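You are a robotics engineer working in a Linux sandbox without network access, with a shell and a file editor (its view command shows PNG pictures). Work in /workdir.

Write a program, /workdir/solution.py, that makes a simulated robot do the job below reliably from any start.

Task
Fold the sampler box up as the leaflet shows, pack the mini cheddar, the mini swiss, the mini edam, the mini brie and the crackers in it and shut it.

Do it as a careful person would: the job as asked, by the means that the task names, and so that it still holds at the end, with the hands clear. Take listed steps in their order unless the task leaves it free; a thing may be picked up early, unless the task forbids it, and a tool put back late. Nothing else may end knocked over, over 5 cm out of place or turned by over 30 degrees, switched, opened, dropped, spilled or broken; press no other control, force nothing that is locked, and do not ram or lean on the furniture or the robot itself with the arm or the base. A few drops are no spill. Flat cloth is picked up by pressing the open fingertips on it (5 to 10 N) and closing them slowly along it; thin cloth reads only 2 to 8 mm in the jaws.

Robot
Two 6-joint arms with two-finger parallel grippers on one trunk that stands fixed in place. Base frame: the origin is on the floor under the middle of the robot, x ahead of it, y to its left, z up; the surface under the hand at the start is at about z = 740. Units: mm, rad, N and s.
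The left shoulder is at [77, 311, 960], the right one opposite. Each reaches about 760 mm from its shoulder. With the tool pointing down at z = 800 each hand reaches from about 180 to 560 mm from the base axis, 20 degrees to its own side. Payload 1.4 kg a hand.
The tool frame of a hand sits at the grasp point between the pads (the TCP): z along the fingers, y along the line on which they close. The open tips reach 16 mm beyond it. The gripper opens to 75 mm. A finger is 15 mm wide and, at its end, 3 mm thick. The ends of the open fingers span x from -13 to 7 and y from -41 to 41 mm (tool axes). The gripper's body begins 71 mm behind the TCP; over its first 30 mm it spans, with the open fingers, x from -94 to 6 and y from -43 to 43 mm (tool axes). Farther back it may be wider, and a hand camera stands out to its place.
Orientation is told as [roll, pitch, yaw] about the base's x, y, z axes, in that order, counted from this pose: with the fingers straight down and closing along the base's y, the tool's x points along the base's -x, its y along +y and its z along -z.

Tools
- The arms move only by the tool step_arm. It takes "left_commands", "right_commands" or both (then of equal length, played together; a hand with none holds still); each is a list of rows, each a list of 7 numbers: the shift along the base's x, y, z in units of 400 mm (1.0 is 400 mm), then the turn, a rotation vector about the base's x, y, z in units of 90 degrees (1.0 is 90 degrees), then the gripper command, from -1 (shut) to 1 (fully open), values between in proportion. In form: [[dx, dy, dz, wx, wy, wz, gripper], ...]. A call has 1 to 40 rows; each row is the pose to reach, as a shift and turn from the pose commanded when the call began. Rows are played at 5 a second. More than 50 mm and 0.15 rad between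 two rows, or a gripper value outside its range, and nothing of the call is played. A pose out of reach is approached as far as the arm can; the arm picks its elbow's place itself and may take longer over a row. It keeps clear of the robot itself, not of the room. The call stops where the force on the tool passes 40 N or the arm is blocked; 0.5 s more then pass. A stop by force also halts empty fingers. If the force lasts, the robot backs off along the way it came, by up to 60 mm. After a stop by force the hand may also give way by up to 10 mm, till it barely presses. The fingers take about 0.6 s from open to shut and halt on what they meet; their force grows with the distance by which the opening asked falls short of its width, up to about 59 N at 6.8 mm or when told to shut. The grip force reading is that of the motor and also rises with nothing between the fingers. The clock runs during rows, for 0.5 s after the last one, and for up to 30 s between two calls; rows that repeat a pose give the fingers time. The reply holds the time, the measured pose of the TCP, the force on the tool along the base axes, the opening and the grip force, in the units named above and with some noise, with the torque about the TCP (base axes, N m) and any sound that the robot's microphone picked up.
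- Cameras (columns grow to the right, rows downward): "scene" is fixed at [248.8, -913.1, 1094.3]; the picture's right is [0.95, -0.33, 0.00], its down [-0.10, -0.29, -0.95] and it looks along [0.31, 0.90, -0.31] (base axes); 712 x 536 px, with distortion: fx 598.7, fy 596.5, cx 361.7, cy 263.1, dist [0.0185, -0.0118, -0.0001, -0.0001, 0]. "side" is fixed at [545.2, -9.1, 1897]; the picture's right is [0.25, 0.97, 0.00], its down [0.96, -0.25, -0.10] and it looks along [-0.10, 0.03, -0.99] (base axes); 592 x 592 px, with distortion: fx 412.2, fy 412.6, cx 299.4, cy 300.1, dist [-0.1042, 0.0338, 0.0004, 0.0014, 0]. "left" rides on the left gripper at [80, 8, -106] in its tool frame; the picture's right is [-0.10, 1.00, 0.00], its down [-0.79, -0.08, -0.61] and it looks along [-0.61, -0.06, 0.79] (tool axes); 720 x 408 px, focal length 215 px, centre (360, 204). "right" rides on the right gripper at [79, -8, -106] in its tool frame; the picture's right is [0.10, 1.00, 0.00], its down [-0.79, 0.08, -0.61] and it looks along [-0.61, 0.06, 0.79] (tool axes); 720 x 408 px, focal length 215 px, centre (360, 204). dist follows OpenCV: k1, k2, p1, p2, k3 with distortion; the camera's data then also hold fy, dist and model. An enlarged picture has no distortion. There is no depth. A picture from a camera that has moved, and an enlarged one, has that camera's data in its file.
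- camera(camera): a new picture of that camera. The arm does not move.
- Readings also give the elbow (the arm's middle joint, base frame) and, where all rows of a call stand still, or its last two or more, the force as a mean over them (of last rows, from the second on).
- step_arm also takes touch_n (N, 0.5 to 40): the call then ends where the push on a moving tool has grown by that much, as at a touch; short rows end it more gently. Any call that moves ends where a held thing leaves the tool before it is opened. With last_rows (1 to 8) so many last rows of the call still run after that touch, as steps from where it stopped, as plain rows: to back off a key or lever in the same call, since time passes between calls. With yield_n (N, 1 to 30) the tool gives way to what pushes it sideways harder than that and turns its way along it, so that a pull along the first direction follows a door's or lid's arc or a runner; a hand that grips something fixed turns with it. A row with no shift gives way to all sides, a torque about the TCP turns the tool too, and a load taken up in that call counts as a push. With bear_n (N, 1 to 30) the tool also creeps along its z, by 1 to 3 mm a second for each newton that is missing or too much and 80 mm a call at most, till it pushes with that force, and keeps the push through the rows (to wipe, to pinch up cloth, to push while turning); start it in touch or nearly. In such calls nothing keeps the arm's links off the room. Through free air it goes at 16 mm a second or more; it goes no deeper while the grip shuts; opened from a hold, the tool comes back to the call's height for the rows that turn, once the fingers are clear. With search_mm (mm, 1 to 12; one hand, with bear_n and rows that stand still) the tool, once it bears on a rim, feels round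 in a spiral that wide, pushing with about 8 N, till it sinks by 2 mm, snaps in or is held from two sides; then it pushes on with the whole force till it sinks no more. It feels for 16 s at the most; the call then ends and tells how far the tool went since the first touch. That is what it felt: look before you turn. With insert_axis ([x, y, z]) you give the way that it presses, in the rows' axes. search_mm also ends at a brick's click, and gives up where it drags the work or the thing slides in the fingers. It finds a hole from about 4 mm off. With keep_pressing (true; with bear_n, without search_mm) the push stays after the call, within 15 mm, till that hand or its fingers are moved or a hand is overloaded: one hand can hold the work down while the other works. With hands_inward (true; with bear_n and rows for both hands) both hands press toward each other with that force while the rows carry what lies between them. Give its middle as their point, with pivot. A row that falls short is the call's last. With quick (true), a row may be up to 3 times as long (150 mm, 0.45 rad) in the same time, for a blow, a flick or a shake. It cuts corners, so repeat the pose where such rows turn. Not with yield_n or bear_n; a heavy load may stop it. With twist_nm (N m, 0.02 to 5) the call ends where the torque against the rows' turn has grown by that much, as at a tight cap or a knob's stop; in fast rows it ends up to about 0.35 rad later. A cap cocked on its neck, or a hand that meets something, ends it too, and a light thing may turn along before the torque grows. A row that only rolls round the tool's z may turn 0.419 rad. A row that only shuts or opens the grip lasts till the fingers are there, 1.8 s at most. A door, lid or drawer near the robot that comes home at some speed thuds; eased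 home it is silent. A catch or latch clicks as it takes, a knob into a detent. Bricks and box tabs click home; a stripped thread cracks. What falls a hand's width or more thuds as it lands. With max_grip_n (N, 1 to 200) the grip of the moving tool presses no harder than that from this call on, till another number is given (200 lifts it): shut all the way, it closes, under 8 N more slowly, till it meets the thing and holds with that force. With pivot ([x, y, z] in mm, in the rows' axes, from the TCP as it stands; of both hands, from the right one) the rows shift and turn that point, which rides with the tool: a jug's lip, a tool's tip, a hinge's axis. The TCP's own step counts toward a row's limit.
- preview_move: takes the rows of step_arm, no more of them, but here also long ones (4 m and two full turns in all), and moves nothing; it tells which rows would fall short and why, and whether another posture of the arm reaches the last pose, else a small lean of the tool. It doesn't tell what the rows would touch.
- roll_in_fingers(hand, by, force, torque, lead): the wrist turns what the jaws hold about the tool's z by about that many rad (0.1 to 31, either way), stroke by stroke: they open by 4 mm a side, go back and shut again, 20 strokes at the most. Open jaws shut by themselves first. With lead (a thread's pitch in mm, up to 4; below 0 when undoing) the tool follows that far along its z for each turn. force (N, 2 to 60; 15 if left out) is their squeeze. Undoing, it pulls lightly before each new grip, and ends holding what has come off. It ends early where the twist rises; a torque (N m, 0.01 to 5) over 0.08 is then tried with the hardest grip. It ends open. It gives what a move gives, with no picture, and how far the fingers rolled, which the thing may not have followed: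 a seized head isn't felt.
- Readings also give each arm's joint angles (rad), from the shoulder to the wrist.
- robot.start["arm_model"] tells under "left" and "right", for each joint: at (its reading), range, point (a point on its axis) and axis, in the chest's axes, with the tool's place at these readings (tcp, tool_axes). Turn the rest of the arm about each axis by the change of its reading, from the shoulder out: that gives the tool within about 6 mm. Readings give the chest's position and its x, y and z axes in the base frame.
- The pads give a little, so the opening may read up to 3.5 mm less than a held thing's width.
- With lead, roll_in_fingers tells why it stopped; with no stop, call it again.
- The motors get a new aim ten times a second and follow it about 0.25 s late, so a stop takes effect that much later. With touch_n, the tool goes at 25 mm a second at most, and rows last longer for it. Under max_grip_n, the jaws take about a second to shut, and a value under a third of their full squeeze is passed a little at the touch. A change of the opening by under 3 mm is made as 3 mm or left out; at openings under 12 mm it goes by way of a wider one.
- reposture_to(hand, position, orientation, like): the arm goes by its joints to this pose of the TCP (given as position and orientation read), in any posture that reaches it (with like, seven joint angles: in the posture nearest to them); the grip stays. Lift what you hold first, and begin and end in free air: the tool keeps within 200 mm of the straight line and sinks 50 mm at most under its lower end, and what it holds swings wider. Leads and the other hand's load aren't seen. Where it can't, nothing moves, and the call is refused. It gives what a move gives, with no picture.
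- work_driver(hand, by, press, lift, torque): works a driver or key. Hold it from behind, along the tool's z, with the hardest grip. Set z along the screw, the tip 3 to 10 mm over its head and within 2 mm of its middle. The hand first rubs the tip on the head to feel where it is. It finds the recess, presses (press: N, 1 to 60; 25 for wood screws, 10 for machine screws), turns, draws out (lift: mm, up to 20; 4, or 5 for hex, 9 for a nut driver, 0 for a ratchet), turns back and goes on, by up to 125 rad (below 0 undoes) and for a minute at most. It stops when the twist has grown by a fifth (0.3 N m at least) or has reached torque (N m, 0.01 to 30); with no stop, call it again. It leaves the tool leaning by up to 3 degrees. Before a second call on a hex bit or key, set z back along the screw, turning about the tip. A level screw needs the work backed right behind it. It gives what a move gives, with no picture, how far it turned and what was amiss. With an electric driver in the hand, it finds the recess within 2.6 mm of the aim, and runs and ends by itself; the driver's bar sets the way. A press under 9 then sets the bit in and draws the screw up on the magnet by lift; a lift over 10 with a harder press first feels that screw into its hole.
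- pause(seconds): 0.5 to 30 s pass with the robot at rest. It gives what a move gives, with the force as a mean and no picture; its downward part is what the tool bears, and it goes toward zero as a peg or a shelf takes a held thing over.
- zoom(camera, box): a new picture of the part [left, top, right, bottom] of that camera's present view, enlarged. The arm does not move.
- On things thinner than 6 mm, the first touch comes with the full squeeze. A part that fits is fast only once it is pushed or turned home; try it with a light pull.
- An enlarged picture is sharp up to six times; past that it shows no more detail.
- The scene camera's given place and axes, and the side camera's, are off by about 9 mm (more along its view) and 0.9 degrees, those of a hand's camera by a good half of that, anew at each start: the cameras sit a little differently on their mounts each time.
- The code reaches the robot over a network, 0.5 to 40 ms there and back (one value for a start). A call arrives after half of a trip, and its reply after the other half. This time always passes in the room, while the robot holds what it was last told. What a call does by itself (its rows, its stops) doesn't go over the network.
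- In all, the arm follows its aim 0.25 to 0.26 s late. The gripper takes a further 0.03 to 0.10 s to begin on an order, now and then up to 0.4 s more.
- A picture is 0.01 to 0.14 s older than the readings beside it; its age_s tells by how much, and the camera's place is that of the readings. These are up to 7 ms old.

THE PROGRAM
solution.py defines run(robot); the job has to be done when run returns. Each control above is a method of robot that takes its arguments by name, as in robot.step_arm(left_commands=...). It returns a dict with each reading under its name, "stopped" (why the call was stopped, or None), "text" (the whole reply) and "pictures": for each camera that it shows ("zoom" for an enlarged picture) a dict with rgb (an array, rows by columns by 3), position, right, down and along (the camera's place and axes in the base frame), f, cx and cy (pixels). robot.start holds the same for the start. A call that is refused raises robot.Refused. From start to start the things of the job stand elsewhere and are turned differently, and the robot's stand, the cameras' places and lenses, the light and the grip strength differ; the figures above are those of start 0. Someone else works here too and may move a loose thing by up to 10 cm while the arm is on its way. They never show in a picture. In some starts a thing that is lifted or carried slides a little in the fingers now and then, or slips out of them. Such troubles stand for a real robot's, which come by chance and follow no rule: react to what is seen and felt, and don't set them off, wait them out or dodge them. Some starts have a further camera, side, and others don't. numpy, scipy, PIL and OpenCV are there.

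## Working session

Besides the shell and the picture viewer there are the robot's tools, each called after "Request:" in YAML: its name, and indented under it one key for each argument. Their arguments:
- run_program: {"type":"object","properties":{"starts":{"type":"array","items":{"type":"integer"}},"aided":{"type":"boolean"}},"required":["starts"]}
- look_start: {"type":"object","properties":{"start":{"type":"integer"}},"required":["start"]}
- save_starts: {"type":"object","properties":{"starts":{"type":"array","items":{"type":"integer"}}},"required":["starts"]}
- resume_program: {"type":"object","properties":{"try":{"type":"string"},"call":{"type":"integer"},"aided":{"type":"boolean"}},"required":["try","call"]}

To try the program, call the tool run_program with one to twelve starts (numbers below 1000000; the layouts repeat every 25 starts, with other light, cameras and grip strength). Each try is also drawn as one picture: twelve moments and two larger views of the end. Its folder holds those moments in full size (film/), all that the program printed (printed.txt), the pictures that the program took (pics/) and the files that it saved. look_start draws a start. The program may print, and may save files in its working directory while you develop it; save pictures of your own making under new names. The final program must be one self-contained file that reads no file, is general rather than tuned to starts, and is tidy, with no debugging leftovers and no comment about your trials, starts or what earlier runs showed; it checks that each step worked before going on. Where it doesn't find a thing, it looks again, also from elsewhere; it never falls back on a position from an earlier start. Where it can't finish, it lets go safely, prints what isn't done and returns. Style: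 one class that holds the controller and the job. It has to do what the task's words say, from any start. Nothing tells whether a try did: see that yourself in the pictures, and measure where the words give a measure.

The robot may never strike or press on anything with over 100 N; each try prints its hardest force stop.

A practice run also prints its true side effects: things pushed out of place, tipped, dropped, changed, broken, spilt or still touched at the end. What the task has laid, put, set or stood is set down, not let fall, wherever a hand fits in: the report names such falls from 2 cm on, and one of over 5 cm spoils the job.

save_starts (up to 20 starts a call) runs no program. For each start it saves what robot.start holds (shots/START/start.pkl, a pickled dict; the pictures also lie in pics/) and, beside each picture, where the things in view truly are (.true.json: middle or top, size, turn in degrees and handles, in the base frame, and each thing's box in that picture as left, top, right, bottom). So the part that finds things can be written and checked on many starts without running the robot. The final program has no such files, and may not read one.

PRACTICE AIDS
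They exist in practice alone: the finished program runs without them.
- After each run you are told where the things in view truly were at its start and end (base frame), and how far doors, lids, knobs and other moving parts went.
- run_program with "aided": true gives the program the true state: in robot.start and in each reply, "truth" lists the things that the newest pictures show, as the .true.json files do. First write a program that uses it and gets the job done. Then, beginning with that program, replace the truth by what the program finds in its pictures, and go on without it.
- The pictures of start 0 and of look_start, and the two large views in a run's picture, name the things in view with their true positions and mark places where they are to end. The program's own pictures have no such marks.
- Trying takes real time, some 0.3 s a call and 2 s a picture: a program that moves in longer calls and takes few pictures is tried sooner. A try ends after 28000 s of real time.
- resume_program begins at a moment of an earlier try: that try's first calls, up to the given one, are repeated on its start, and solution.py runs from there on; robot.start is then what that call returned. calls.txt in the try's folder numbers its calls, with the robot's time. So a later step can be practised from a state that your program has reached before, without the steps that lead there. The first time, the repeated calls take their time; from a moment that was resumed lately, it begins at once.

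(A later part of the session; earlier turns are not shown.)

Request:
run_program:
  starts: [405,406,408,409,410,400,401,417,421,403]

```text
start 405: the program ran to its end; ended at 68 s after 64 calls; force stops 0; side effects: none; picture: runs/118_start405/film.png
truly, at the start (base frame, mm): sampler box middle [438.0, 58.0, 741.0], turned -171.0 degrees; mini cheddar middle [356.0, 334.0, 751.0], turned 90.0 degrees; sampler box inside top [438.0, 57.0, 743.0], turned -171.0 degrees; mini swiss middle [460.0, -445.0, 751.0], turned 161.0 degrees; mini edam middle [405.0, 482.0, 751.0], turned 4.0 degrees; mini brie middle [543.0, 371.0, 751.0], turned 10.0 degrees; crackers middle [657.0, -446.0, 751.0], turned -143.0 degrees; sampler box inner wall middle [409.0, 244.0, 741.0], turned to 0.0 degrees (shut 90.0, open 0.0); sampler box wall top middle [414.0, 215.0, 741.0], turned to -0.0 degrees (shut 90.0, open 0.0); sampler box front wall middle [418.0, 185.0, 741.0], turned to -0.0 degrees (shut 90.0, open 0.0); sampler box right front ear middle [297.0, 165.0, 741.0], turned to -0.0 degrees (shut 90.0, open 0.0); sampler box left front ear middle [540.0, 203.0, 741.0], turned to -0.0 degrees (shut 90.0, open 0.0); sampler box lid flap middle [495.0, -307.0, 741.0], turned to 0.0 degrees (shut 90.0, open 0.0); sampler box right side middle [316.0, 39.0, 741.0], turned to 0.0 degrees (shut 90.0, open 0.0); sampler box left side middle [560.0, 77.0, 741.0], turned to 0.0 degrees (shut 90.0, open 0.0); sampler box right lid wing middle [366.0, -211.0, 741.0], turned to 0.0 degrees (shut 90.0, open 0.0)
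truly, at the end (base frame, mm): sampler box middle [438.0, 58.0, 741.0], turned -171.0 degrees; mini cheddar middle [356.0, 334.0, 751.0], turned 90.0 degrees; sampler box inside top [438.0, 57.0, 743.0], turned -171.0 degrees; mini swiss middle [460.0, -445.0, 751.0], turned 161.0 degrees; mini edam middle [405.0, 482.0, 751.0], turned 4.0 degrees; mini brie middle [543.0, 371.0, 751.0], turned 10.0 degrees; crackers middle [657.0, -446.0, 751.0], turned -143.0 degrees; sampler box right lid wing middle [366.0, -211.0, 741.0], turned to 0.0 degrees (shut 90.0, open 0.0); sampler box inner wall middle [409.0, 244.0, 741.0], turned to 0.0 degrees (shut 90.0, open 0.0); sampler box lid flap middle [495.0, -307.0, 741.0], turned to 0.0 degrees (shut 90.0, open 0.0); sampler box wall top middle [414.0, 215.0, 741.0], turned to -0.0 degrees (shut 90.0, open 0.0); sampler box right front ear middle [297.0, 165.0, 741.0], turned to -0.0 degrees (shut 90.0, open 0.0); sampler box front wall middle [418.0, 185.0, 741.0], turned to -0.0 degrees (shut 90.0, open 0.0); sampler box lid middle [477.0, -190.0, 741.0], turned to 0.0 degrees (shut 90.0, open 0.0); sampler box right back ear middle [336.0, -87.0, 741.0], turned to 0.0 degrees (shut 90.0, open 0.0); sampler box left front ear middle [540.0, 203.0, 741.0], turned to -0.0 degrees (shut 90.0, open 0.0)
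truly, parts that move: sampler box inner wall turns from 90 (shut) to 0 (open) degrees: 0 at the start, 0 to 0 on the way, 0 at the end; sampler box wall top turns from 90 (shut) to 0 (open) degrees: -0 at the start, -0 to -0 on the way, -0 at the end; sampler box front wall turns from 90 (shut) to 0 (open) degrees: -0 at the start, -0 to -0 on the way, -0 at the end; sampler box right front ear turns from 90 (shut) to 0 (open) degrees: -0 at the start, -0 to -0 on the way, -0 at the end; sampler box left front ear turns from 90 (shut) to 0 (open) degrees: -0 at the start, -0 to -0 on the way, -0 at the end; sampler box lid flap turns from 90 (shut) to 0 (open) degrees: 0 at the start, 0 to 0 on the way, 0 at the end; sampler box right side turns from 90 (shut) to 0 (open) degrees: 0 at the start, 0 to 0 on the way, 0 at the end; sampler box left side turns from 90 (shut) to 0 (open) degrees: 0 at the start, 0 to 0 on the way, 0 at the end

start 406: the program ran to its end; ended at 67 s after 64 calls; force stops 0; side effects: none; picture: runs/118_start406/film.png
truly, at the start (base frame, mm): sampler box middle [442.0, 147.0, 741.0], turned 154.0 degrees; mini cheddar middle [364.0, 462.0, 751.0], turned 111.0 degrees; sampler box inside top [441.0, 145.0, 743.0], turned 154.0 degrees; mini swiss middle [462.0, -409.0, 751.0], turned -56.0 degrees; mini edam middle [636.0, 353.0, 751.0], turned -84.0 degrees; mini brie middle [582.0, 525.0, 751.0], turned 88.0 degrees; crackers middle [637.0, -453.0, 751.0], turned -138.0 degrees; sampler box right lid wing middle [230.0, -34.0, 741.0], turned to 0.0 degrees (shut 90.0, open 0.0); sampler box lid middle [334.0, -80.0, 741.0], turned to 0.0 degrees (shut 90.0, open 0.0); sampler box right back ear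 middle [276.0, 85.0, 741.0], turned to 0.0 degrees (shut 90.0, open 0.0); sampler box lid flap middle [282.0, -187.0, 741.0], turned to 0.0 degrees (shut 90.0, open 0.0); sampler box back wall middle [387.0, 31.0, 741.0], turned to -0.0 degrees (shut 90.0, open 0.0); sampler box left lid wing middle [434.0, -132.0, 741.0], turned to 0.0 degrees (shut 90.0, open 0.0); sampler box left back ear middle [498.0, -21.0, 741.0], turned to 0.0 degrees (shut 90.0, open 0.0); sampler box right side middle [331.0, 200.0, 741.0], turned to 0.0 degrees (shut 90.0, open 0.0); sampler box right front ear middle [386.0, 315.0, 741.0], turned to -0.0 degrees (shut 90.0, open 0.0)
truly, at the end (base frame, mm): sampler box middle [442.0, 147.0, 741.0], turned 154.0 degrees; mini cheddar middle [364.0, 462.0, 751.0], turned 111.0 degrees; sampler box inside top [441.0, 145.0, 743.0], turned 154.0 degrees; mini swiss middle [462.0, -409.0, 751.0], turned -56.0 degrees; mini edam middle [636.0, 353.0, 751.0], turned -84.0 degrees; mini brie middle [582.0, 525.0, 751.0], turned 88.0 degrees; crackers middle [637.0, -453.0, 751.0], turned -138.0 degrees; sampler box right front ear middle [386.0, 315.0, 741.0], turned to -0.0 degrees (shut 90.0, open 0.0); sampler box right side middle [331.0, 200.0, 741.0], turned to 0.0 degrees (shut 90.0, open 0.0); sampler box lid flap middle [282.0, -187.0, 741.0], turned to 0.0 degrees (shut 90.0, open 0.0); sampler box wall top middle [511.0, 289.0, 741.0], turned to -0.0 degrees (shut 90.0, open 0.0); sampler box front wall middle [498.0, 262.0, 741.0], turned to -0.0 degrees (shut 90.0, open 0.0); sampler box inner wall middle [523.0, 316.0, 741.0], turned to -0.0 degrees (shut 90.0, open 0.0); sampler box right back ear middle [276.0, 85.0, 741.0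], turned to 0.0 degrees (shut 90.0, open 0.0); sampler box left lid wing middle [434.0, -132.0, 741.0], turned to 0.0 degrees (shut 90.0, open 0.0); sampler box lid middle [334.0, -80.0, 741.0], turned to 0.0 degrees (shut 90.0, open 0.0)
truly, parts that move: sampler box right lid wing turns from 90 (shut) to 0 (open) degrees: 0 at the start, 0 to 0 on the way, 0 at the end; sampler box lid turns from 90 (shut) to 0 (open) degrees: 0 at the start, 0 to 0 on the way, 0 at the end; sampler box right back ear turns from 90 (shut) to 0 (open) degrees: 0 at the start, 0 to 0 on the way, 0 at the end; sampler box lid flap turns from 90 (shut) to 0 (open) degrees: 0 at the start, 0 to 0 on the way, 0 at the end; sampler box back wall turns from 90 (shut) to 0 (open) degrees: -0 at the start, -0 to -0 on the way, -0 at the end; sampler box left lid wing turns from 90 (shut) to 0 (open) degrees: 0 at the start, 0 to 0 on the way, 0 at the end; sampler box left back ear turns from 90 (shut) to 0 (open) degrees: 0 at the start, 0 to 0 on the way, 0 at the end; sampler box right side turns from 90 (shut) to 0 (open) degrees: 0 at the start, 0 to 0 on the way, 0 at the end

start 408: the program ran to its end; ended at 66 s after 64 calls; force stops 0; side effects: none; picture: runs/118_start408/film.png
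truly, at the start (base frame, mm): sampler box middle [376.0, 71.0, 741.0], turned 155.0 degrees; mini cheddar middle [320.0, 360.0, 751.0], turned 96.0 degrees; sampler box inside top [375.0, 70.0, 743.0], turned 155.0 degrees; mini swiss middle [484.0, -437.0, 751.0], turned 38.0 degrees; mini edam middle [554.0, 335.0, 751.0], turned -91.0 degrees; mini brie middle [475.0, 460.0, 751.0], turned 157.0 degrees; crackers middle [380.0, -440.0, 751.0], turned -18.0 degrees; sampler box right front ear middle [317.0, 238.0, 741.0], turned to -0.0 degrees (shut 90.0, open 0.0); sampler box inner wall middle [454.0, 242.0, 741.0], turned to -0.0 degrees (shut 90.0, open 0.0); sampler box wall top middle [442.0, 215.0, 741.0], turned to -0.0 degrees (shut 90.0, open 0.0); sampler box front wall middle [429.0, 188.0, 741.0], turned to -0.0 degrees (shut 90.0, open 0.0); sampler box right side middle [264.0, 122.0, 741.0], turned to 0.0 degrees (shut 90.0, open 0.0); sampler box left front ear middle [541.0, 136.0, 741.0], turned to -0.0 degrees (shut 90.0, open 0.0); sampler box lid flap middle [222.0, -265.0, 741.0], turned to 0.0 degrees (shut 90.0, open 0.0); sampler box left side middle [488.0, 20.0, 741.0], turned to 0.0 degrees (shut 90.0, open 0.0); sampler box left lid wing middle [373.0, -208.0, 741.0], turned to 0.0 degrees (shut 90.0, open 0.0)
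truly, at the end (base frame, mm): sampler box middle [376.0, 71.0, 741.0], turned 155.0 degrees; mini cheddar middle [320.0, 360.0, 751.0], turned 96.0 degrees; sampler box inside top [375.0, 70.0, 743.0], turned 155.0 degrees; mini swiss middle [484.0, -437.0, 751.0], turned 38.0 degrees; mini edam middle [554.0, 335.0, 751.0], turned -91.0 degrees; mini brie middle [475.0, 460.0, 751.0], turned 157.0 degrees; crackers middle [380.0, -440.0, 751.0], turned -18.0 degrees; sampler box right front ear middle [317.0, 238.0, 741.0], turned to -0.0 degrees (shut 90.0, open 0.0); sampler box lid flap middle [222.0, -265.0, 741.0], turned to 0.0 degrees (shut 90.0, open 0.0); sampler box inner wall middle [454.0, 242.0, 741.0], turned to -0.0 degrees (shut 90.0, open 0.0); sampler box left lid wing middle [373.0, -208.0, 741.0], turned to 0.0 degrees (shut 90.0, open 0.0); sampler box wall top middle [442.0, 215.0, 741.0], turned to -0.0 degrees (shut 90.0, open 0.0); sampler box front wall middle [429.0, 188.0, 741.0], turned to -0.0 degrees (shut 90.0, open 0.0); sampler box right side middle [264.0, 122.0, 741.0], turned to 0.0 degrees (shut 90.0, open 0.0); sampler box lid middle [271.0, -157.0, 741.0], turned to 0.0 degrees (shut 90.0, open 0.0); sampler box right lid wing middle [167.0, -114.0, 741.0], turned to 0.0 degrees (shut 90.0, open 0.0)
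truly, parts that move: sampler box right front ear turns from 90 (shut) to 0 (open) degrees: -0 at the start, -0 to -0 on the way, -0 at the end; sampler box inner wall turns from 90 (shut) to 0 (open) degrees: -0 at the start, -0 to -0 on the way, -0 at the end; sampler box wall top turns from 90 (shut) to 0 (open) degrees: -0 at the start, -0 to -0 on the way, -0 at the end; sampler box front wall turns from 90 (shut) to 0 (open) degrees: -0 at the start, -0 to -0 on the way, -0 at the end; sampler box right side turns from 90 (shut) to 0 (open) degrees: 0 at the start, 0 to 0 on the way, 0 at the end; sampler box left front ear turns from 90 (shut) to 0 (open) degrees: -0 at the start, -0 to -0 on the way, -0 at the end; sampler box lid flap turns from 90 (shut) to 0 (open) degrees: 0 at the start, 0 to 0 on the way, 0 at the end; sampler box left side turns from 90 (shut) to 0 (open) degrees: 0 at the start, 0 to 0 on the way, 0 at the end

start 409: the program ran to its end; ended at 63 s after 64 calls; force stops 0; side effects: none; picture: runs/118_start409/film.png
truly, at the start (base frame, mm): sampler box middle [490.0, 57.0, 741.0], turned -171.0 degrees; mini cheddar middle [504.0, 468.0, 751.0], turned -63.0 degrees; sampler box inside top [490.0, 56.0, 743.0], turned -171.0 degrees; mini swiss middle [416.0, -429.0, 751.0], turned 102.0 degrees; mini edam middle [402.0, 340.0, 751.0], turned 66.0 degrees; mini brie middle [787.0, 362.0, 751.0], turned 114.0 degrees; crackers middle [608.0, -464.0, 751.0], turned -58.0 degrees; sampler box right lid wing middle [418.0, -212.0, 741.0], turned to 0.0 degrees (shut 90.0, open 0.0); sampler box lid flap middle [548.0, -308.0, 741.0], turned to 0.0 degrees (shut 90.0, open 0.0); sampler box lid middle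 [530.0, -191.0, 741.0], turned to 0.0 degrees (shut 90.0, open 0.0); sampler box inner wall middle [461.0, 242.0, 741.0], turned to 0.0 degrees (shut 90.0, open 0.0); sampler box right back ear middle [389.0, -88.0, 741.0], turned to 0.0 degrees (shut 90.0, open 0.0); sampler box wall top middle [465.0, 213.0, 741.0], turned to -0.0 degrees (shut 90.0, open 0.0); sampler box right front ear middle [349.0, 164.0, 741.0], turned to -0.0 degrees (shut 90.0, open 0.0)
truly, at the end (base frame, mm): sampler box middle [490.0, 57.0, 741.0], turned -171.0 degrees; mini cheddar middle [504.0, 468.0, 751.0], turned -63.0 degrees; sampler box inside top [490.0, 56.0, 743.0], turned -171.0 degrees; mini swiss middle [416.0, -429.0, 751.0], turned 102.0 degrees; mini edam middle [402.0, 340.0, 751.0], turned 66.0 degrees; mini brie middle [787.0, 362.0, 751.0], turned 114.0 degrees; crackers middle [608.0, -464.0, 751.0], turned -58.0 degrees; sampler box right lid wing middle [418.0, -212.0, 741.0], turned to 0.0 degrees (shut 90.0, open 0.0); sampler box inner wall middle [461.0, 242.0, 741.0], turned to 0.0 degrees (shut 90.0, open 0.0); sampler box right front ear middle [349.0, 164.0, 741.0], turned to -0.0 degrees (shut 90.0, open 0.0); sampler box wall top middle [465.0, 213.0, 741.0], turned to -0.0 degrees (shut 90.0, open 0.0); sampler box lid flap middle [548.0, -308.0, 741.0], turned to 0.0 degrees (shut 90.0, open 0.0); sampler box front wall middle [470.0, 184.0, 741.0], turned to -0.0 degrees (shut 90.0, open 0.0); sampler box lid middle [530.0, -191.0, 741.0], turned to 0.0 degrees (shut 90.0, open 0.0); sampler box right back ear middle [389.0, -88.0, 741.0], turned to 0.0 degrees (shut 90.0, open 0.0)
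truly, parts that move: sampler box right lid wing turns from 90 (shut) to 0 (open) degrees: 0 at the start, 0 to 0 on the way, 0 at the end; sampler box lid flap turns from 90 (shut) to 0 (open) degrees: 0 at the start, 0 to 0 on the way, 0 at the end; sampler box lid turns from 90 (shut) to 0 (open) degrees: 0 at the start, 0 to 0 on the way, 0 at the end; sampler box inner wall turns from 90 (shut) to 0 (open) degrees: 0 at the start, 0 to 0 on the way, 0 at the end; sampler box right back ear turns from 90 (shut) to 0 (open) degrees: 0 at the start, 0 to 0 on the way, 0 at the end; sampler box wall top turns from 90 (shut) to 0 (open) degrees: -0 at the start, -0 to -0 on the way, -0 at the end; sampler box right front ear turns from 90 (shut) to 0 (open) degrees: -0 at the start, -0 to -0 on the way, -0 at the end; sampler box front wall turns from 90 (shut) to 0 (open) degrees: -0 at the start, -0 to -0 on the way, -0 at the end

start 410: the program ran to its end; ended at 251 s after 240 calls; force stops 0; side effects: none; picture: runs/118_start410/film.png
truly, at the start (base frame, mm): sampler box middle [407.0, 151.0, 741.0], turned -179.0 degrees; mini cheddar middle [258.0, 439.0, 751.0], turned -162.0 degrees; sampler box inside top [407.0, 150.0, 743.0], turned -179.0 degrees; mini swiss middle [310.0, -409.0, 751.0], turned 152.0 degrees; mini edam middle [385.0, 451.0, 751.0], turned -35.0 degrees; mini brie middle [502.0, 436.0, 751.0], turned -45.0 degrees; crackers middle [523.0, -398.0, 751.0], turned 86.0 degrees; sampler box right front ear middle [281.0, 277.0, 741.0], turned to -0.0 degrees (shut 90.0, open 0.0); sampler box right side middle [283.0, 149.0, 741.0], turned to 0.0 degrees (shut 90.0, open 0.0); sampler box front wall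 middle [404.0, 279.0, 741.0], turned to -0.0 degrees (shut 90.0, open 0.0); sampler box wall top middle [404.0, 309.0, 741.0], turned to -0.0 degrees (shut 90.0, open 0.0); sampler box inner wall middle [403.0, 339.0, 741.0], turned to 0.0 degrees (shut 90.0, open 0.0); sampler box lid flap middle [413.0, -218.0, 741.0], turned to 0.0 degrees (shut 90.0, open 0.0); sampler box left front ear middle [527.0, 281.0, 741.0], turned to -0.0 degrees (shut 90.0, open 0.0); sampler box right back ear middle [286.0, 22.0, 741.0], turned to 0.0 degrees (shut 90.0, open 0.0); sampler box left side middle [530.0, 153.0, 741.0], turned to 0.0 degrees (shut 90.0, open 0.0)
truly, at the end (base frame, mm): sampler box middle [407.0, 151.0, 741.0], turned -179.0 degrees; mini cheddar middle [258.0, 439.0, 751.0], turned -162.0 degrees; sampler box inside top [407.0, 150.0, 743.0], turned -179.0 degrees; mini swiss middle [310.0, -409.0, 751.0], turned 152.0 degrees; mini edam middle [385.0, 451.0, 751.0], turned -35.0 degrees; mini brie middle [502.0, 436.0, 751.0], turned -45.0 degrees; crackers middle [523.0, -398.0, 751.0], turned 86.0 degrees; sampler box right front ear middle [281.0, 277.0, 741.0], turned to -0.0 degrees (shut 90.0, open 0.0); sampler box inner wall middle [403.0, 339.0, 741.0], turned to 0.0 degrees (shut 90.0, open 0.0); sampler box wall top middle [404.0, 309.0, 741.0], turned to -0.0 degrees (shut 90.0, open 0.0); sampler box front wall middle [404.0, 279.0, 741.0], turned to -0.0 degrees (shut 90.0, open 0.0); sampler box lid flap middle [413.0, -218.0, 741.0], turned to 0.0 degrees (shut 90.0, open 0.0); sampler box right side middle [283.0, 149.0, 741.0], turned to 0.0 degrees (shut 90.0, open 0.0); sampler box left front ear middle [527.0, 281.0, 741.0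], turned to -0.0 degrees (shut 90.0, open 0.0); sampler box right lid wing middle [298.0, -106.0, 741.0], turned to 0.0 degrees (shut 90.0, open 0.0); sampler box lid middle [411.0, -100.0, 741.0], turned to 0.0 degrees (shut 90.0, open 0.0)
truly, parts that move: sampler box right front ear turns from 90 (shut) to 0 (open) degrees: -0 at the start, -0 to -0 on the way, -0 at the end; sampler box right side turns from 90 (shut) to 0 (open) degrees: 0 at the start, 0 to 0 on the way, 0 at the end; sampler box front wall turns from 90 (shut) to 0 (open) degrees: -0 at the start, -0 to -0 on the way, -0 at the end; sampler box wall top turns from 90 (shut) to 0 (open) degrees: -0 at the start, -0 to -0 on the way, -0 at the end; sampler box inner wall turns from 90 (shut) to 0 (open) degrees: 0 at the start, 0 to 0 on the way, 0 at the end; sampler box lid flap turns from 90 (shut) to 0 (open) degrees: 0 at the start, 0 to 0 on the way, 0 at the end; sampler box left front ear turns from 90 (shut) to 0 (open) degrees: -0 at the start, -0 to -0 on the way, -0 at the end; sampler box right back ear turns from 90 (shut) to 0 (open) degrees: 0 at the start, 0 to 0 on the way, 0 at the end

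start 400: the program ran to its end; ended at 70 s after 64 calls; force stops 0; side effects: none; picture: runs/118_start400/film.png
truly, at the start (base frame, mm): sampler box middle [439.0, -1.0, 741.0], turned 148.0 degrees; mini cheddar middle [345.0, 285.0, 751.0], turned -123.0 degrees; sampler box inside top [438.0, -2.0, 743.0], turned 148.0 degrees; mini swiss middle [327.0, -412.0, 751.0], turned -27.0 degrees; mini edam middle [714.0, 122.0, 751.0], turned -161.0 degrees; mini brie middle [581.0, 319.0, 751.0], turned -156.0 degrees; crackers middle [579.0, -403.0, 751.0], turned -84.0 degrees; sampler box lid middle [308.0, -215.0, 741.0], turned to 0.0 degrees (shut 90.0, open 0.0); sampler box right lid wing middle [209.0, -159.0, 741.0], turned to 0.0 degrees (shut 90.0, open 0.0); sampler box back wall middle [372.0, -110.0, 741.0], turned to -0.0 degrees (shut 90.0, open 0.0); sampler box right back ear middle [268.0, -45.0, 741.0], turned to 0.0 degrees (shut 90.0, open 0.0); sampler box lid flap middle [246.0, -316.0, 741.0], turned to 0.0 degrees (shut 90.0, open 0.0); sampler box left lid wing middle [402.0, -277.0, 741.0], turned to 0.0 degrees (shut 90.0, open 0.0); sampler box left back ear middle [477.0, -174.0, 741.0], turned to 0.0 degrees (shut 90.0, open 0.0); sampler box right side middle [334.0, 64.0, 741.0], turned to 0.0 degrees (shut 90.0, open 0.0); sampler box left side middle [544.0, -65.0, 741.0], turned to 0.0 degrees (shut 90.0, open 0.0)
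truly, at the end (base frame, mm): sampler box middle [439.0, -1.0, 741.0], turned 148.0 degrees; mini cheddar middle [345.0, 285.0, 751.0], turned -123.0 degrees; sampler box inside top [438.0, -2.0, 743.0], turned 148.0 degrees; mini swiss middle [327.0, -412.0, 751.0], turned -27.0 degrees; mini edam middle [714.0, 122.0, 751.0], turned -161.0 degrees; mini brie middle [581.0, 319.0, 751.0], turned -156.0 degrees; crackers middle [579.0, -403.0, 751.0], turned -84.0 degrees; sampler box lid flap middle [246.0, -316.0, 741.0], turned to 0.0 degrees (shut 90.0, open 0.0); sampler box left lid wing middle [402.0, -277.0, 741.0], turned to 0.0 degrees (shut 90.0, open 0.0); sampler box lid middle [308.0, -215.0, 741.0], turned to 0.0 degrees (shut 90.0, open 0.0); sampler box right front ear middle [401.0, 172.0, 741.0], turned to -0.0 degrees (shut 90.0, open 0.0); sampler box right lid wing middle [209.0, -159.0, 741.0], turned to 0.0 degrees (shut 90.0, open 0.0); sampler box left back ear middle [477.0, -174.0, 741.0], turned to 0.0 degrees (shut 90.0, open 0.0); sampler box back wall middle [372.0, -110.0, 741.0], turned to -0.0 degrees (shut 90.0, open 0.0); sampler box right side middle [334.0, 64.0, 741.0], turned to 0.0 degrees (shut 90.0, open 0.0)
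truly, parts that move: sampler box lid turns from 90 (shut) to 0 (open) degrees: 0 at the start, 0 to 0 on the way, 0 at the end; sampler box right lid wing turns from 90 (shut) to 0 (open) degrees: 0 at the start, 0 to 0 on the way, 0 at the end; sampler box back wall turns from 90 (shut) to 0 (open) degrees: -0 at the start, -0 to -0 on the way, -0 at the end; sampler box right back ear turns from 90 (shut) to 0 (open) degrees: 0 at the start, 0 to 0 on the way, 0 at the end; sampler box lid flap turns from 90 (shut) to 0 (open) degrees: 0 at the start, 0 to 0 on the way, 0 at the end; sampler box left lid wing turns from 90 (shut) to 0 (open) degrees: 0 at the start, 0 to 0 on the way, 0 at the end; sampler box left back ear turns from 90 (shut) to 0 (open) degrees: 0 at the start, 0 to 0 on the way, 0 at the end; sampler box right side turns from 90 (shut) to 0 (open) degrees: 0 at the start, 0 to 0 on the way, 0 at the end

start 401: the program ran to its end; ended at 67 s after 64 calls; force stops 0; side effects: none; picture: runs/118_start401/film.png
truly, at the start (base frame, mm): sampler box middle [494.0, 104.0, 741.0], turned 171.0 degrees; mini cheddar middle [467.0, 422.0, 751.0], turned -42.0 degrees; sampler box inside top [494.0, 103.0, 743.0], turned 171.0 degrees; mini swiss middle [376.0, -403.0, 751.0], turned -103.0 degrees; mini edam middle [568.0, 448.0, 751.0], turned -120.0 degrees; mini brie middle [684.0, 353.0, 751.0], turned -113.0 degrees; crackers middle [493.0, -391.0, 751.0], turned 117.0 degrees; sampler box right side middle [372.0, 123.0, 741.0], turned to 0.0 degrees (shut 90.0, open 0.0); sampler box right front ear middle [392.0, 249.0, 741.0], turned to -0.0 degrees (shut 90.0, open 0.0); sampler box right back ear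 middle [352.0, -3.0, 741.0], turned to 0.0 degrees (shut 90.0, open 0.0); sampler box lid flap middle [437.0, -261.0, 741.0], turned to 0.0 degrees (shut 90.0, open 0.0); sampler box front wall middle [514.0, 231.0, 741.0], turned to -0.0 degrees (shut 90.0, open 0.0); sampler box wall top middle [518.0, 261.0, 741.0], turned to -0.0 degrees (shut 90.0, open 0.0); sampler box inner wall middle [523.0, 290.0, 741.0], turned to 0.0 degrees (shut 90.0, open 0.0); sampler box back wall middle [474.0, -22.0, 741.0], turned to -0.0 degrees (shut 90.0, open 0.0); sampler box right lid wing middle [343.0, -130.0, 741.0], turned to 0.0 degrees (shut 90.0, open 0.0)
truly, at the end (base frame, mm): sampler box middle [494.0, 104.0, 741.0], turned 171.0 degrees; mini cheddar middle [467.0, 422.0, 751.0], turned -42.0 degrees; sampler box inside top [494.0, 103.0, 743.0], turned 171.0 degrees; mini swiss middle [376.0, -403.0, 751.0], turned -103.0 degrees; mini edam middle [568.0, 448.0, 751.0], turned -120.0 degrees; mini brie middle [684.0, 353.0, 751.0], turned -113.0 degrees; crackers middle [493.0, -391.0, 751.0], turned 117.0 degrees; sampler box right front ear middle [392.0, 249.0, 741.0], turned to -0.0 degrees (shut 90.0, open 0.0); sampler box lid flap middle [437.0, -261.0, 741.0], turned to 0.0 degrees (shut 90.0, open 0.0); sampler box inner wall middle [523.0, 290.0, 741.0], turned to 0.0 degrees (shut 90.0, open 0.0); sampler box wall top middle [518.0, 261.0, 741.0], turned to -0.0 degrees (shut 90.0, open 0.0); sampler box right side middle [372.0, 123.0, 741.0], turned to 0.0 degrees (shut 90.0, open 0.0); sampler box front wall middle [514.0, 231.0, 741.0], turned to -0.0 degrees (shut 90.0, open 0.0); sampler box right lid wing middle [343.0, -130.0, 741.0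], turned to 0.0 degrees (shut 90.0, open 0.0); sampler box lid middle [455.0, -144.0, 741.0], turned to 0.0 degrees (shut 90.0, open 0.0)
truly, parts that move: sampler box right side turns from 90 (shut) to 0 (open) degrees: 0 at the start, 0 to 0 on the way, 0 at the end; sampler box right front ear turns from 90 (shut) to 0 (open) degrees: -0 at the start, -0 to -0 on the way, -0 at the end; sampler box right back ear turns from 90 (shut) to 0 (open) degrees: 0 at the start, 0 to 0 on the way, 0 at the end; sampler box lid flap turns from 90 (shut) to 0 (open) degrees: 0 at the start, 0 to 0 on the way, 0 at the end; sampler box front wall turns from 90 (shut) to 0 (open) degrees: -0 at the start, -0 to -0 on the way, -0 at the end; sampler box wall top turns from 90 (shut) to 0 (open) degrees: -0 at the start, -0 to -0 on the way, -0 at the end; sampler box inner wall turns from 90 (shut) to 0 (open) degrees: 0 at the start, 0 to 0 on the way, 0 at the end; sampler box back wall turns from 90 (shut) to 0 (open) degrees: -0 at the start, -0 to -0 on the way, -0 at the end

start 417: the program ran to its end; ended at 65 s after 64 calls; force stops 0; side effects: none; picture: runs/118_start417/film.png
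truly, at the start (base frame, mm): sampler box middle [493.0, -59.0, 741.0], turned 2.0 degrees; mini cheddar middle [388.0, 489.0, 751.0], turned -136.0 degrees; sampler box inside top [493.0, -57.0, 743.0], turned 2.0 degrees; mini swiss middle [461.0, -412.0, 751.0], turned 115.0 degrees; mini edam middle [411.0, 383.0, 751.0], turned 10.0 degrees; mini brie middle [535.0, 397.0, 751.0], turned 25.0 degrees; crackers middle [626.0, -411.0, 751.0], turned 2.0 degrees; sampler box left lid wing middle [372.0, 192.0, 741.0], turned to 0.0 degrees (shut 90.0, open 0.0); sampler box left back ear middle [366.0, 65.0, 741.0], turned to 0.0 degrees (shut 90.0, open 0.0); sampler box lid middle [485.0, 192.0, 741.0], turned to 0.0 degrees (shut 90.0, open 0.0); sampler box back wall middle [489.0, 69.0, 741.0], turned to -0.0 degrees (shut 90.0, open 0.0); sampler box left side middle [370.0, -63.0, 741.0], turned to 0.0 degrees (shut 90.0, open 0.0); sampler box lid flap middle [482.0, 310.0, 741.0], turned to 0.0 degrees (shut 90.0, open 0.0); sampler box inner wall middle [499.0, -247.0, 741.0], turned to 0.0 degrees (shut 90.0, open 0.0); sampler box left front ear middle [374.0, -190.0, 741.0], turned to -0.0 degrees (shut 90.0, open 0.0); toothpick pot middle [340.0, -850.0, 772.0], turned -90.0 degrees
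truly, at the end (base frame, mm): sampler box middle [493.0, -59.0, 741.0], turned 2.0 degrees; mini cheddar middle [388.0, 489.0, 751.0], turned -136.0 degrees; sampler box inside top [493.0, -57.0, 743.0], turned 2.0 degrees; mini swiss middle [461.0, -412.0, 751.0], turned 115.0 degrees; mini edam middle [411.0, 383.0, 751.0], turned 10.0 degrees; mini brie middle [535.0, 397.0, 751.0], turned 25.0 degrees; crackers middle [626.0, -411.0, 751.0], turned 2.0 degrees; sampler box lid flap middle [482.0, 310.0, 741.0], turned to 0.0 degrees (shut 90.0, open 0.0); sampler box left lid wing middle [372.0, 192.0, 741.0], turned to 0.0 degrees (shut 90.0, open 0.0); sampler box left front ear middle [374.0, -190.0, 741.0], turned to -0.0 degrees (shut 90.0, open 0.0); sampler box inner wall middle [499.0, -247.0, 741.0], turned to 0.0 degrees (shut 90.0, open 0.0); sampler box lid middle [485.0, 192.0, 741.0], turned to 0.0 degrees (shut 90.0, open 0.0); sampler box wall top middle [498.0, -217.0, 741.0], turned to -0.0 degrees (shut 90.0, open 0.0); sampler box front wall middle [497.0, -187.0, 741.0], turned to -0.0 degrees (shut 90.0, open 0.0); sampler box left back ear middle [366.0, 65.0, 741.0], turned to 0.0 degrees (shut 90.0, open 0.0); sampler box left side middle [370.0, -63.0, 741.0], turned to 0.0 degrees (shut 90.0, open 0.0)
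truly, parts that move: sampler box left lid wing turns from 90 (shut) to 0 (open) degrees: 0 at the start, 0 to 0 on the way, 0 at the end; sampler box left back ear turns from 90 (shut) to 0 (open) degrees: 0 at the start, 0 to 0 on the way, 0 at the end; sampler box lid turns from 90 (shut) to 0 (open) degrees: 0 at the start, 0 to 0 on the way, 0 at the end; sampler box back wall turns from 90 (shut) to 0 (open) degrees: -0 at the start, -0 to -0 on the way, -0 at the end; sampler box left side turns from 90 (shut) to 0 (open) degrees: 0 at the start, 0 to 0 on the way, 0 at the end; sampler box lid flap turns from 90 (shut) to 0 (open) degrees: 0 at the start, 0 to 0 on the way, 0 at the end; sampler box inner wall turns from 90 (shut) to 0 (open) degrees: 0 at the start, 0 to 0 on the way, 0 at the end; sampler box left front ear turns from 90 (shut) to 0 (open) degrees: -0 at the start, -0 to -0 on the way, -0 at the end

start 421: the program ran to its end; ended at 71 s after 64 calls; force stops 0; side effects: none; picture: runs/118_start421/film.png
truly, at the start (base frame, mm): sampler box middle [453.0, 47.0, 741.0], turned -167.0 degrees; mini cheddar middle [384.0, 391.0, 751.0], turned 61.0 degrees; sampler box inside top [454.0, 45.0, 743.0], turned -167.0 degrees; mini swiss middle [405.0, -410.0, 751.0], turned 57.0 degrees; mini edam middle [603.0, 318.0, 751.0], turned -105.0 degrees; mini brie middle [693.0, 305.0, 751.0], turned 84.0 degrees; crackers middle [700.0, -395.0, 751.0], turned -177.0 degrees; sampler box right back ear middle [363.0, -106.0, 741.0], turned to 0.0 degrees (shut 90.0, open 0.0); sampler box right lid wing middle [402.0, -227.0, 741.0], turned to 0.0 degrees (shut 90.0, open 0.0); sampler box right side middle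 [333.0, 18.0, 741.0], turned to 0.0 degrees (shut 90.0, open 0.0); sampler box back wall middle [483.0, -78.0, 741.0], turned to -0.0 degrees (shut 90.0, open 0.0); sampler box lid middle [511.0, -198.0, 741.0], turned to 0.0 degrees (shut 90.0, open 0.0); sampler box right front ear middle [304.0, 142.0, 741.0], turned to -0.0 degrees (shut 90.0, open 0.0); sampler box lid flap middle [538.0, -313.0, 741.0], turned to 0.0 degrees (shut 90.0, open 0.0); sampler box left back ear middle [602.0, -49.0, 741.0], turned to 0.0 degrees (shut 90.0, open 0.0); sampler box inner wall middle [410.0, 229.0, 741.0], turned to 0.0 degrees (shut 90.0, open 0.0)
truly, at the end (base frame, mm): sampler box middle [453.0, 47.0, 741.0], turned -167.0 degrees; mini cheddar middle [384.0, 391.0, 751.0], turned 61.0 degrees; sampler box inside top [454.0, 45.0, 743.0], turned -167.0 degrees; mini swiss middle [405.0, -410.0, 751.0], turned 57.0 degrees; mini edam middle [603.0, 318.0, 751.0], turned -105.0 degrees; mini brie middle [693.0, 305.0, 751.0], turned 84.0 degrees; crackers middle [700.0, -395.0, 751.0], turned -177.0 degrees; sampler box inner wall middle [410.0, 229.0, 741.0], turned to 0.0 degrees (shut 90.0, open 0.0); sampler box right lid wing middle [402.0, -227.0, 741.0], turned to 0.0 degrees (shut 90.0, open 0.0); sampler box wall top middle [417.0, 200.0, 741.0], turned to -0.0 degrees (shut 90.0, open 0.0); sampler box right front ear middle [304.0, 142.0, 741.0], turned to -0.0 degrees (shut 90.0, open 0.0); sampler box front wall middle [424.0, 171.0, 741.0], turned to -0.0 degrees (shut 90.0, open 0.0); sampler box lid flap middle [538.0, -313.0, 741.0], turned to 0.0 degrees (shut 90.0, open 0.0); sampler box right back ear middle [363.0, -106.0, 741.0], turned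 to 0.0 degrees (shut 90.0, open 0.0); sampler box lid middle [511.0, -198.0, 741.0], turned to 0.0 degrees (shut 90.0, open 0.0); sampler box left front ear middle [544.0, 199.0, 741.0], turned to -0.0 degrees (shut 90.0, open 0.0)
truly, parts that move: sampler box right back ear turns from 90 (shut) to 0 (open) degrees: 0 at the start, 0 to 0 on the way, 0 at the end; sampler box right lid wing turns from 90 (shut) to 0 (open) degrees: 0 at the start, 0 to 0 on the way, 0 at the end; sampler box right side turns from 90 (shut) to 0 (open) degrees: 0 at the start, 0 to 0 on the way, 0 at the end; sampler box back wall turns from 90 (shut) to 0 (open) degrees: -0 at the start, -0 to -0 on the way, -0 at the end; sampler box lid turns from 90 (shut) to 0 (open) degrees: 0 at the start, 0 to 0 on the way, 0 at the end; sampler box right front ear turns from 90 (shut) to 0 (open) degrees: -0 at the start, -0 to -0 on the way, -0 at the end; sampler box lid flap turns from 90 (shut) to 0 (open) degrees: 0 at the start, 0 to 0 on the way, 0 at the end; sampler box left back ear turns from 90 (shut) to 0 (open) degrees: 0 at the start, 0 to 0 on the way, 0 at the end

start 403: the program ran to its end; ended at 69 s after 64 calls; force stops 0; side effects: none; picture: runs/118_start403/film.png
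truly, at the start (base frame, mm): sampler box middle [441.0, -62.0, 741.0], turned -166.0 degrees; mini cheddar middle [425.0, 234.0, 751.0], turned -41.0 degrees; sampler box inside top [441.0, -63.0, 743.0], turned -166.0 degrees; mini swiss middle [297.0, -288.0, 751.0], turned -74.0 degrees; mini edam middle [635.0, 233.0, 751.0], turned -65.0 degrees; mini brie middle [505.0, 339.0, 751.0], turned -116.0 degrees; crackers middle [574.0, -518.0, 751.0], turned -179.0 degrees; sampler box right back ear middle [353.0, -216.0, 741.0], turned to 0.0 degrees (shut 90.0, open 0.0); sampler box right side middle [322.0, -92.0, 741.0], turned to 0.0 degrees (shut 90.0, open 0.0); sampler box back wall middle [473.0, -186.0, 741.0], turned to -0.0 degrees (shut 90.0, open 0.0); sampler box right lid wing middle [395.0, -336.0, 741.0], turned to 0.0 degrees (shut 90.0, open 0.0); sampler box lid middle [503.0, -305.0, 741.0], turned to 0.0 degrees (shut 90.0, open 0.0); sampler box right front ear middle [290.0, 32.0, 741.0], turned to -0.0 degrees (shut 90.0, open 0.0); sampler box left back ear middle [592.0, -155.0, 741.0], turned to 0.0 degrees (shut 90.0, open 0.0); sampler box front wall middle [409.0, 63.0, 741.0], turned to -0.0 degrees (shut 90.0, open 0.0); sampler box left side middle [560.0, -31.0, 741.0], turned to 0.0 degrees (shut 90.0, open 0.0)
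truly, at the end (base frame, mm): sampler box middle [441.0, -62.0, 741.0], turned -166.0 degrees; mini cheddar middle [425.0, 234.0, 751.0], turned -41.0 degrees; sampler box inside top [441.0, -63.0, 743.0], turned -166.0 degrees; mini swiss middle [297.0, -288.0, 751.0], turned -74.0 degrees; mini edam middle [635.0, 233.0, 751.0], turned -65.0 degrees; mini brie middle [505.0, 339.0, 751.0], turned -116.0 degrees; crackers middle [574.0, -518.0, 751.0], turned -179.0 degrees; sampler box right lid wing middle [395.0, -336.0, 741.0], turned to 0.0 degrees (shut 90.0, open 0.0); sampler box right back ear middle [353.0, -216.0, 741.0], turned to 0.0 degrees (shut 90.0, open 0.0); sampler box lid middle [503.0, -305.0, 741.0], turned to 0.0 degrees (shut 90.0, open 0.0); sampler box lid flap middle [533.0, -420.0, 741.0], turned to 0.0 degrees (shut 90.0, open 0.0); sampler box back wall middle [473.0, -186.0, 741.0], turned to -0.0 degrees (shut 90.0, open 0.0); sampler box inner wall middle [395.0, 120.0, 741.0], turned to 0.0 degrees (shut 90.0, open 0.0); sampler box right side middle [322.0, -92.0, 741.0], turned to 0.0 degrees (shut 90.0, open 0.0); sampler box wall top middle [402.0, 92.0, 741.0], turned to -0.0 degrees (shut 90.0, open 0.0); sampler box left lid wing middle [614.0, -280.0, 741.0], turned to 0.0 degrees (shut 90.0, open 0.0)
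truly, parts that move: sampler box right back ear turns from 90 (shut) to 0 (open) degrees: 0 at the start, 0 to 0 on the way, 0 at the end; sampler box right side turns from 90 (shut) to 0 (open) degrees: 0 at the start, 0 to 0 on the way, 0 at the end; sampler box back wall turns from 90 (shut) to 0 (open) degrees: -0 at the start, -0 to -0 on the way, -0 at the end; sampler box right lid wing turns from 90 (shut) to 0 (open) degrees: 0 at the start, 0 to 0 on the way, 0 at the end; sampler box lid turns from 90 (shut) to 0 (open) degrees: 0 at the start, 0 to 0 on the way, 0 at the end; sampler box right front ear turns from 90 (shut) to 0 (open) degrees: -0 at the start, -0 to -0 on the way, -0 at the end; sampler box left back ear turns from 90 (shut) to 0 (open) degrees: 0 at the start, 0 to 0 on the way, 0 at the end; sampler box front wall turns from 90 (shut) to 0 (open) degrees: -0 at the start, -0 to -0 on the way, -0 at the end
```

```bash
cd /workdir; cat runs/118_start405/log.txt | cut -c1-200; grep -c . runs/118_start410/log.txt; cut -c1-150 runs/118_start410/log.txt | head -12
```

```text
END Traceback (most recent call last):
  File "solution.py", line 2633, in go
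    if s.place is None: s.survey()
                        ~~~~~~~~^^
  File "solution.py", line 2579, in survey
    super().survey(); s.log('survey t=%.0f'%s.reply['time_s'],fp(s.place),'errors',len(s.errors),s.errors.max().round(1),'table',s.table[0,0])
                                                                                       ^^^^^^^^
AttributeError: 'Lab' object has no attribute 'errors'

end t=66 calls=64 cpu=5 mb=200
2
END Setback('the cameras could not be calibrated')
end t=251 calls=240 cpu=8 mb=197
```

```bash
cd /workdir; grep -n "errors\|tightest" dev/build.py; sed -n 1,112p src/sight.py
```

```text
21:s=re.sub(r'^ *self\.tightest = .*\n','',s,flags=re.M).replace('self.errors = errors','errors')
from strokes import *


class Sight(Strokes):
    # ---- calibration

    def survey(self):
        """Find the blank, and from it the joints' offsets and the cameras' true places."""
        for _ in range(4):
            self.find_blank()
            before = self.sight_blank(self.fixed[-1])
            sightings = []
            for h in HANDS:
                for q in self.survey_postures(h):
                    with suppress(Setback):
                        self.travel(h, q, 75.0, 2)
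                        sightings.append((h, self.joints(h) - self.arms[h].offset, self.sight_blank(h, close=False)))
                self.stand_by(h)
            after = self.sight_blank(self.fixed[-1])
            origin = frame_at(self.place)[1]
            if before and after and norm((origin - before.t) @ before.R - (origin - after.t) @ after.R) < 2.5:
                if self.calibrate_arms([sighting for sighting in sightings if sighting[2]]):
                    break
        else:
            raise Setback("the cameras could not be calibrated")
        for name in self.fixed:
            fit = self.sight_blank(name)
            if fit:
                self.mounts[name] = (fit.R, fit.t)
        self.find_furniture()

    def find_blank(self):
        for h in HANDS:
            self.play({h: (self.commands_for(h, self.joint_line(h, self.joints(h), self.parked(h))), 75.0)}, 1)
        self.place, match = locate_blank([self.look(name) for name in self.fixed])
        if match < 0.5:
            self.place, match = locate_blank([self.look(name) for name in self.cameras])
        for name in self.cameras:
            self.gains[name] = self.gains.get(name, 1.0) * colour_gains(*self.look(name), self.place)
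        self.find_furniture()

    def find_furniture(self):
        names = self.fixed if len(self.fixed) > 1 else self.cameras
        self.table, leaflet = locate_furniture([self.view(name) for name in names], self.place)
        self.furniture = [] if leaflet is None else leaflet_blocks(leaflet)

    def survey_postures(self, h, count=7, n=3000):
        """Varied postures from which the hand's camera sees much of the blank."""
        axes, origin = frame_at(self.place)
        side, draw = np.sign(self.arms[h].points[0][1]), partial(self.chance.uniform, size=(n, 1))
        p = vec(draw(260, 500), side * draw(-40, 260), TABLE + draw(80, 170))
        R = turn(vec(draw(-0.5, 0.5), draw(-0.5, 0.5), 0)) @ turn(draw(-3, 3) * UP) @ DOWN
        q, room = inverse(self.arms[h], p, R)
        eye = p + R @ self.mounts[h][1]
        x, y, z = np.moveaxis((origin + FLAT_POINTS[::6] @ axes.T - eye[:, None]) @ (R @ self.mounts[h][0]), -1, 0)
        seen = ((abs(x) < 1.55 * z) & (y > -0.85 * z) & (y < np.where(abs(x) < 0.8 * z, -0.05, 0.85) * z)).mean(1)
        options = q[(room > 0.15) & (eye[:, 2] > TABLE + 130) & (seen > 0.45)]
        options = options[self.transit_room(h, options, 75.0) > 40]
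        chosen = [options.mean(0)]
        for _ in range(count):
            chosen.append(options[norm((options[:, None] - np.array(chosen)) * [1.5, 1, 1, 1.3, 1.5, 0.6]).min(1).argmax()])
        return sorted(chosen[1:], key=lambda q: q[5])

    def sight_blank(self, name, close=True):
        """Where a camera must be for the flat blank to lie at its supposed place."""
        axes, origin = frame_at(self.place)
        picture, pose = self.look(name, origin + FLAT_POINTS @ axes.T if close else None, 30)
        seen, _ = locate_blank([(picture, pose)], near=self.place)
        fit = fit_camera_to_blank(picture, pose, seen)
        if fit:
            spin = axes @ frame_at(seen)[0].T
            both = np.kron(np.eye(2), spin)
            return changed(fit, R=spin @ fit.R, t=spin @ (fit.t - frame_at(seen)[1]) + origin, information=both @ fit.information @ both.T)

    def calibrate_arms(self, sightings):
        """Fit the blank's place, the joints' offsets, the stands and the cameras' mounts; odd sightings are left out."""
        origin = frame_at(self.place)[1]
        scatter = np.diag([0.4 ** 2] * 3 + [rad(0.15) ** 2] * 3)
        scales = np.r_[40, 40, rad(4), np.tile(np.r_[rad([0.7, 1.3, 1.0, 2, 1.5, 2.5]), 3, 3, 3, rad([0.35] * 3), 7, 3, 3, rad([0.2, 0.4])], 2)]

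        def unpack(x, h):
            own, foot = x[3 + 17 * HANDS.index(h):][:17], self.arms[h].points[0]
            lean = turn(vec(own[15], own[16] + STAND_LEAN, 0))
            return (changed(self.arms[h], offset=own[:6], stand=(lean, foot + own[12:15] - lean @ foot)),
                    (turn(own[9:12]) @ self.mounts[h][0], self.mounts[h][1] + own[6:9]))

        def misfit(scaled):
            x, out = scaled * scales, [scaled]
            spin, models = turn(UP * x[2]), {h: unpack(x, h) for h in HANDS}
            for (h, q, fit), root in zip(sightings, roots):
                arm, (R, t) = models[h]
                p, tool = forward(arm, q + arm.offset)[:2]
                seen = spin @ (fit.t - origin) + origin + x[:3] * LEVEL
                out.append(root @ np.r_[p + tool @ t - seen, turn_of(tool @ R @ (spin @ fit.R).T)])
            return np.concatenate(out)

        while all(sum(sighting[0] == h for sighting in sightings) >= 4 for h in HANDS):
            roots = [np.linalg.cholesky(np.linalg.inv(scatter + 4 * np.linalg.inv(fit.information))).T for _, _, fit in sightings]
            result = least_squares(misfit, np.zeros(len(scales)), loss="soft_l1", f_scale=2.0)
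            self.errors = errors = norm(result.fun[len(scales):].reshape(-1, 6))
            if errors.max() < 7:
                x = result.x * scales
                self.place = self.place + x[:3]
                for h in HANDS:
                    self.arms[h], self.mounts[h] = unpack(x, h)
                    self.stands[h] = self.arms[h].stand
                return True
            del sightings[errors.argmax()]
        return False

    # ---- watching
```

```bash
cd /workdir; ls runs/118_start410 runs/118_start410/pics | head -40; ls runs/118_start410/pics | wc -l; head -70 runs/118_start410/calls.txt | awk '{printf "%s:%s ", $1,$4}'
```

```text
runs/118_start410:
calls.txt
film
film.png
log.txt
moves.pkl
pics
printed.txt
solution.py

runs/118_start410/pics:
000_left.json
000_left.png
000_right.json
000_right.png
000_scene.json
000_scene.png
000_side.json
000_side.png
005_scene.json
005_scene.png
006_side.json
006_side.png
007_scene.json
007_scene.png
008_right.json
008_right.png
009_left.json
009_left.png
010_side.json
010_side.png
011_scene.json
011_scene.png
012_side.json
012_side.png
013_zoom.json
013_zoom.png
017_left.json
017_left.png
020_left.json
200
1:preview_move 2:step_arm 3:preview_move 4:step_arm 5:camera 6:camera 7:camera 8:camera 9:camera 10:camera 11:camera 12:camera 13:zoom 14:preview_move 15:step_arm 16:camera 17:preview_move 18:step_arm 19:camera 20:preview_move 21:step_arm 22:camera 23:preview_move 24:step_arm 25:camera 26:preview_move 27:step_arm 28:camera 29:preview_move 30:step_arm 31:camera 32:preview_move 33:step_arm 34:camera 35:preview_move 36:step_arm 37:preview_move 38:step_arm 39:camera 40:preview_move 41:step_arm 42:camera 43:preview_move 44:step_arm 45:camera 46:preview_move 47:step_arm 48:camera 49:preview_move 50:step_arm 51:camera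 52:preview_move 53:step_arm 54:camera 55:preview_move 56:step_arm 57:camera 58:preview_move 59:step_arm 60:zoom 61:preview_move 62:step_arm 63:preview_move 64:step_arm 65:camera 66:camera 67:camera 68:camera 69:camera 70:camera 
```

Request:
save_starts:
  starts: [410]

```text
shots/410: start.pkl, pics/000_scene.true.json, pics/000_right.true.json, pics/000_left.true.json, pics/000_side.true.json
```

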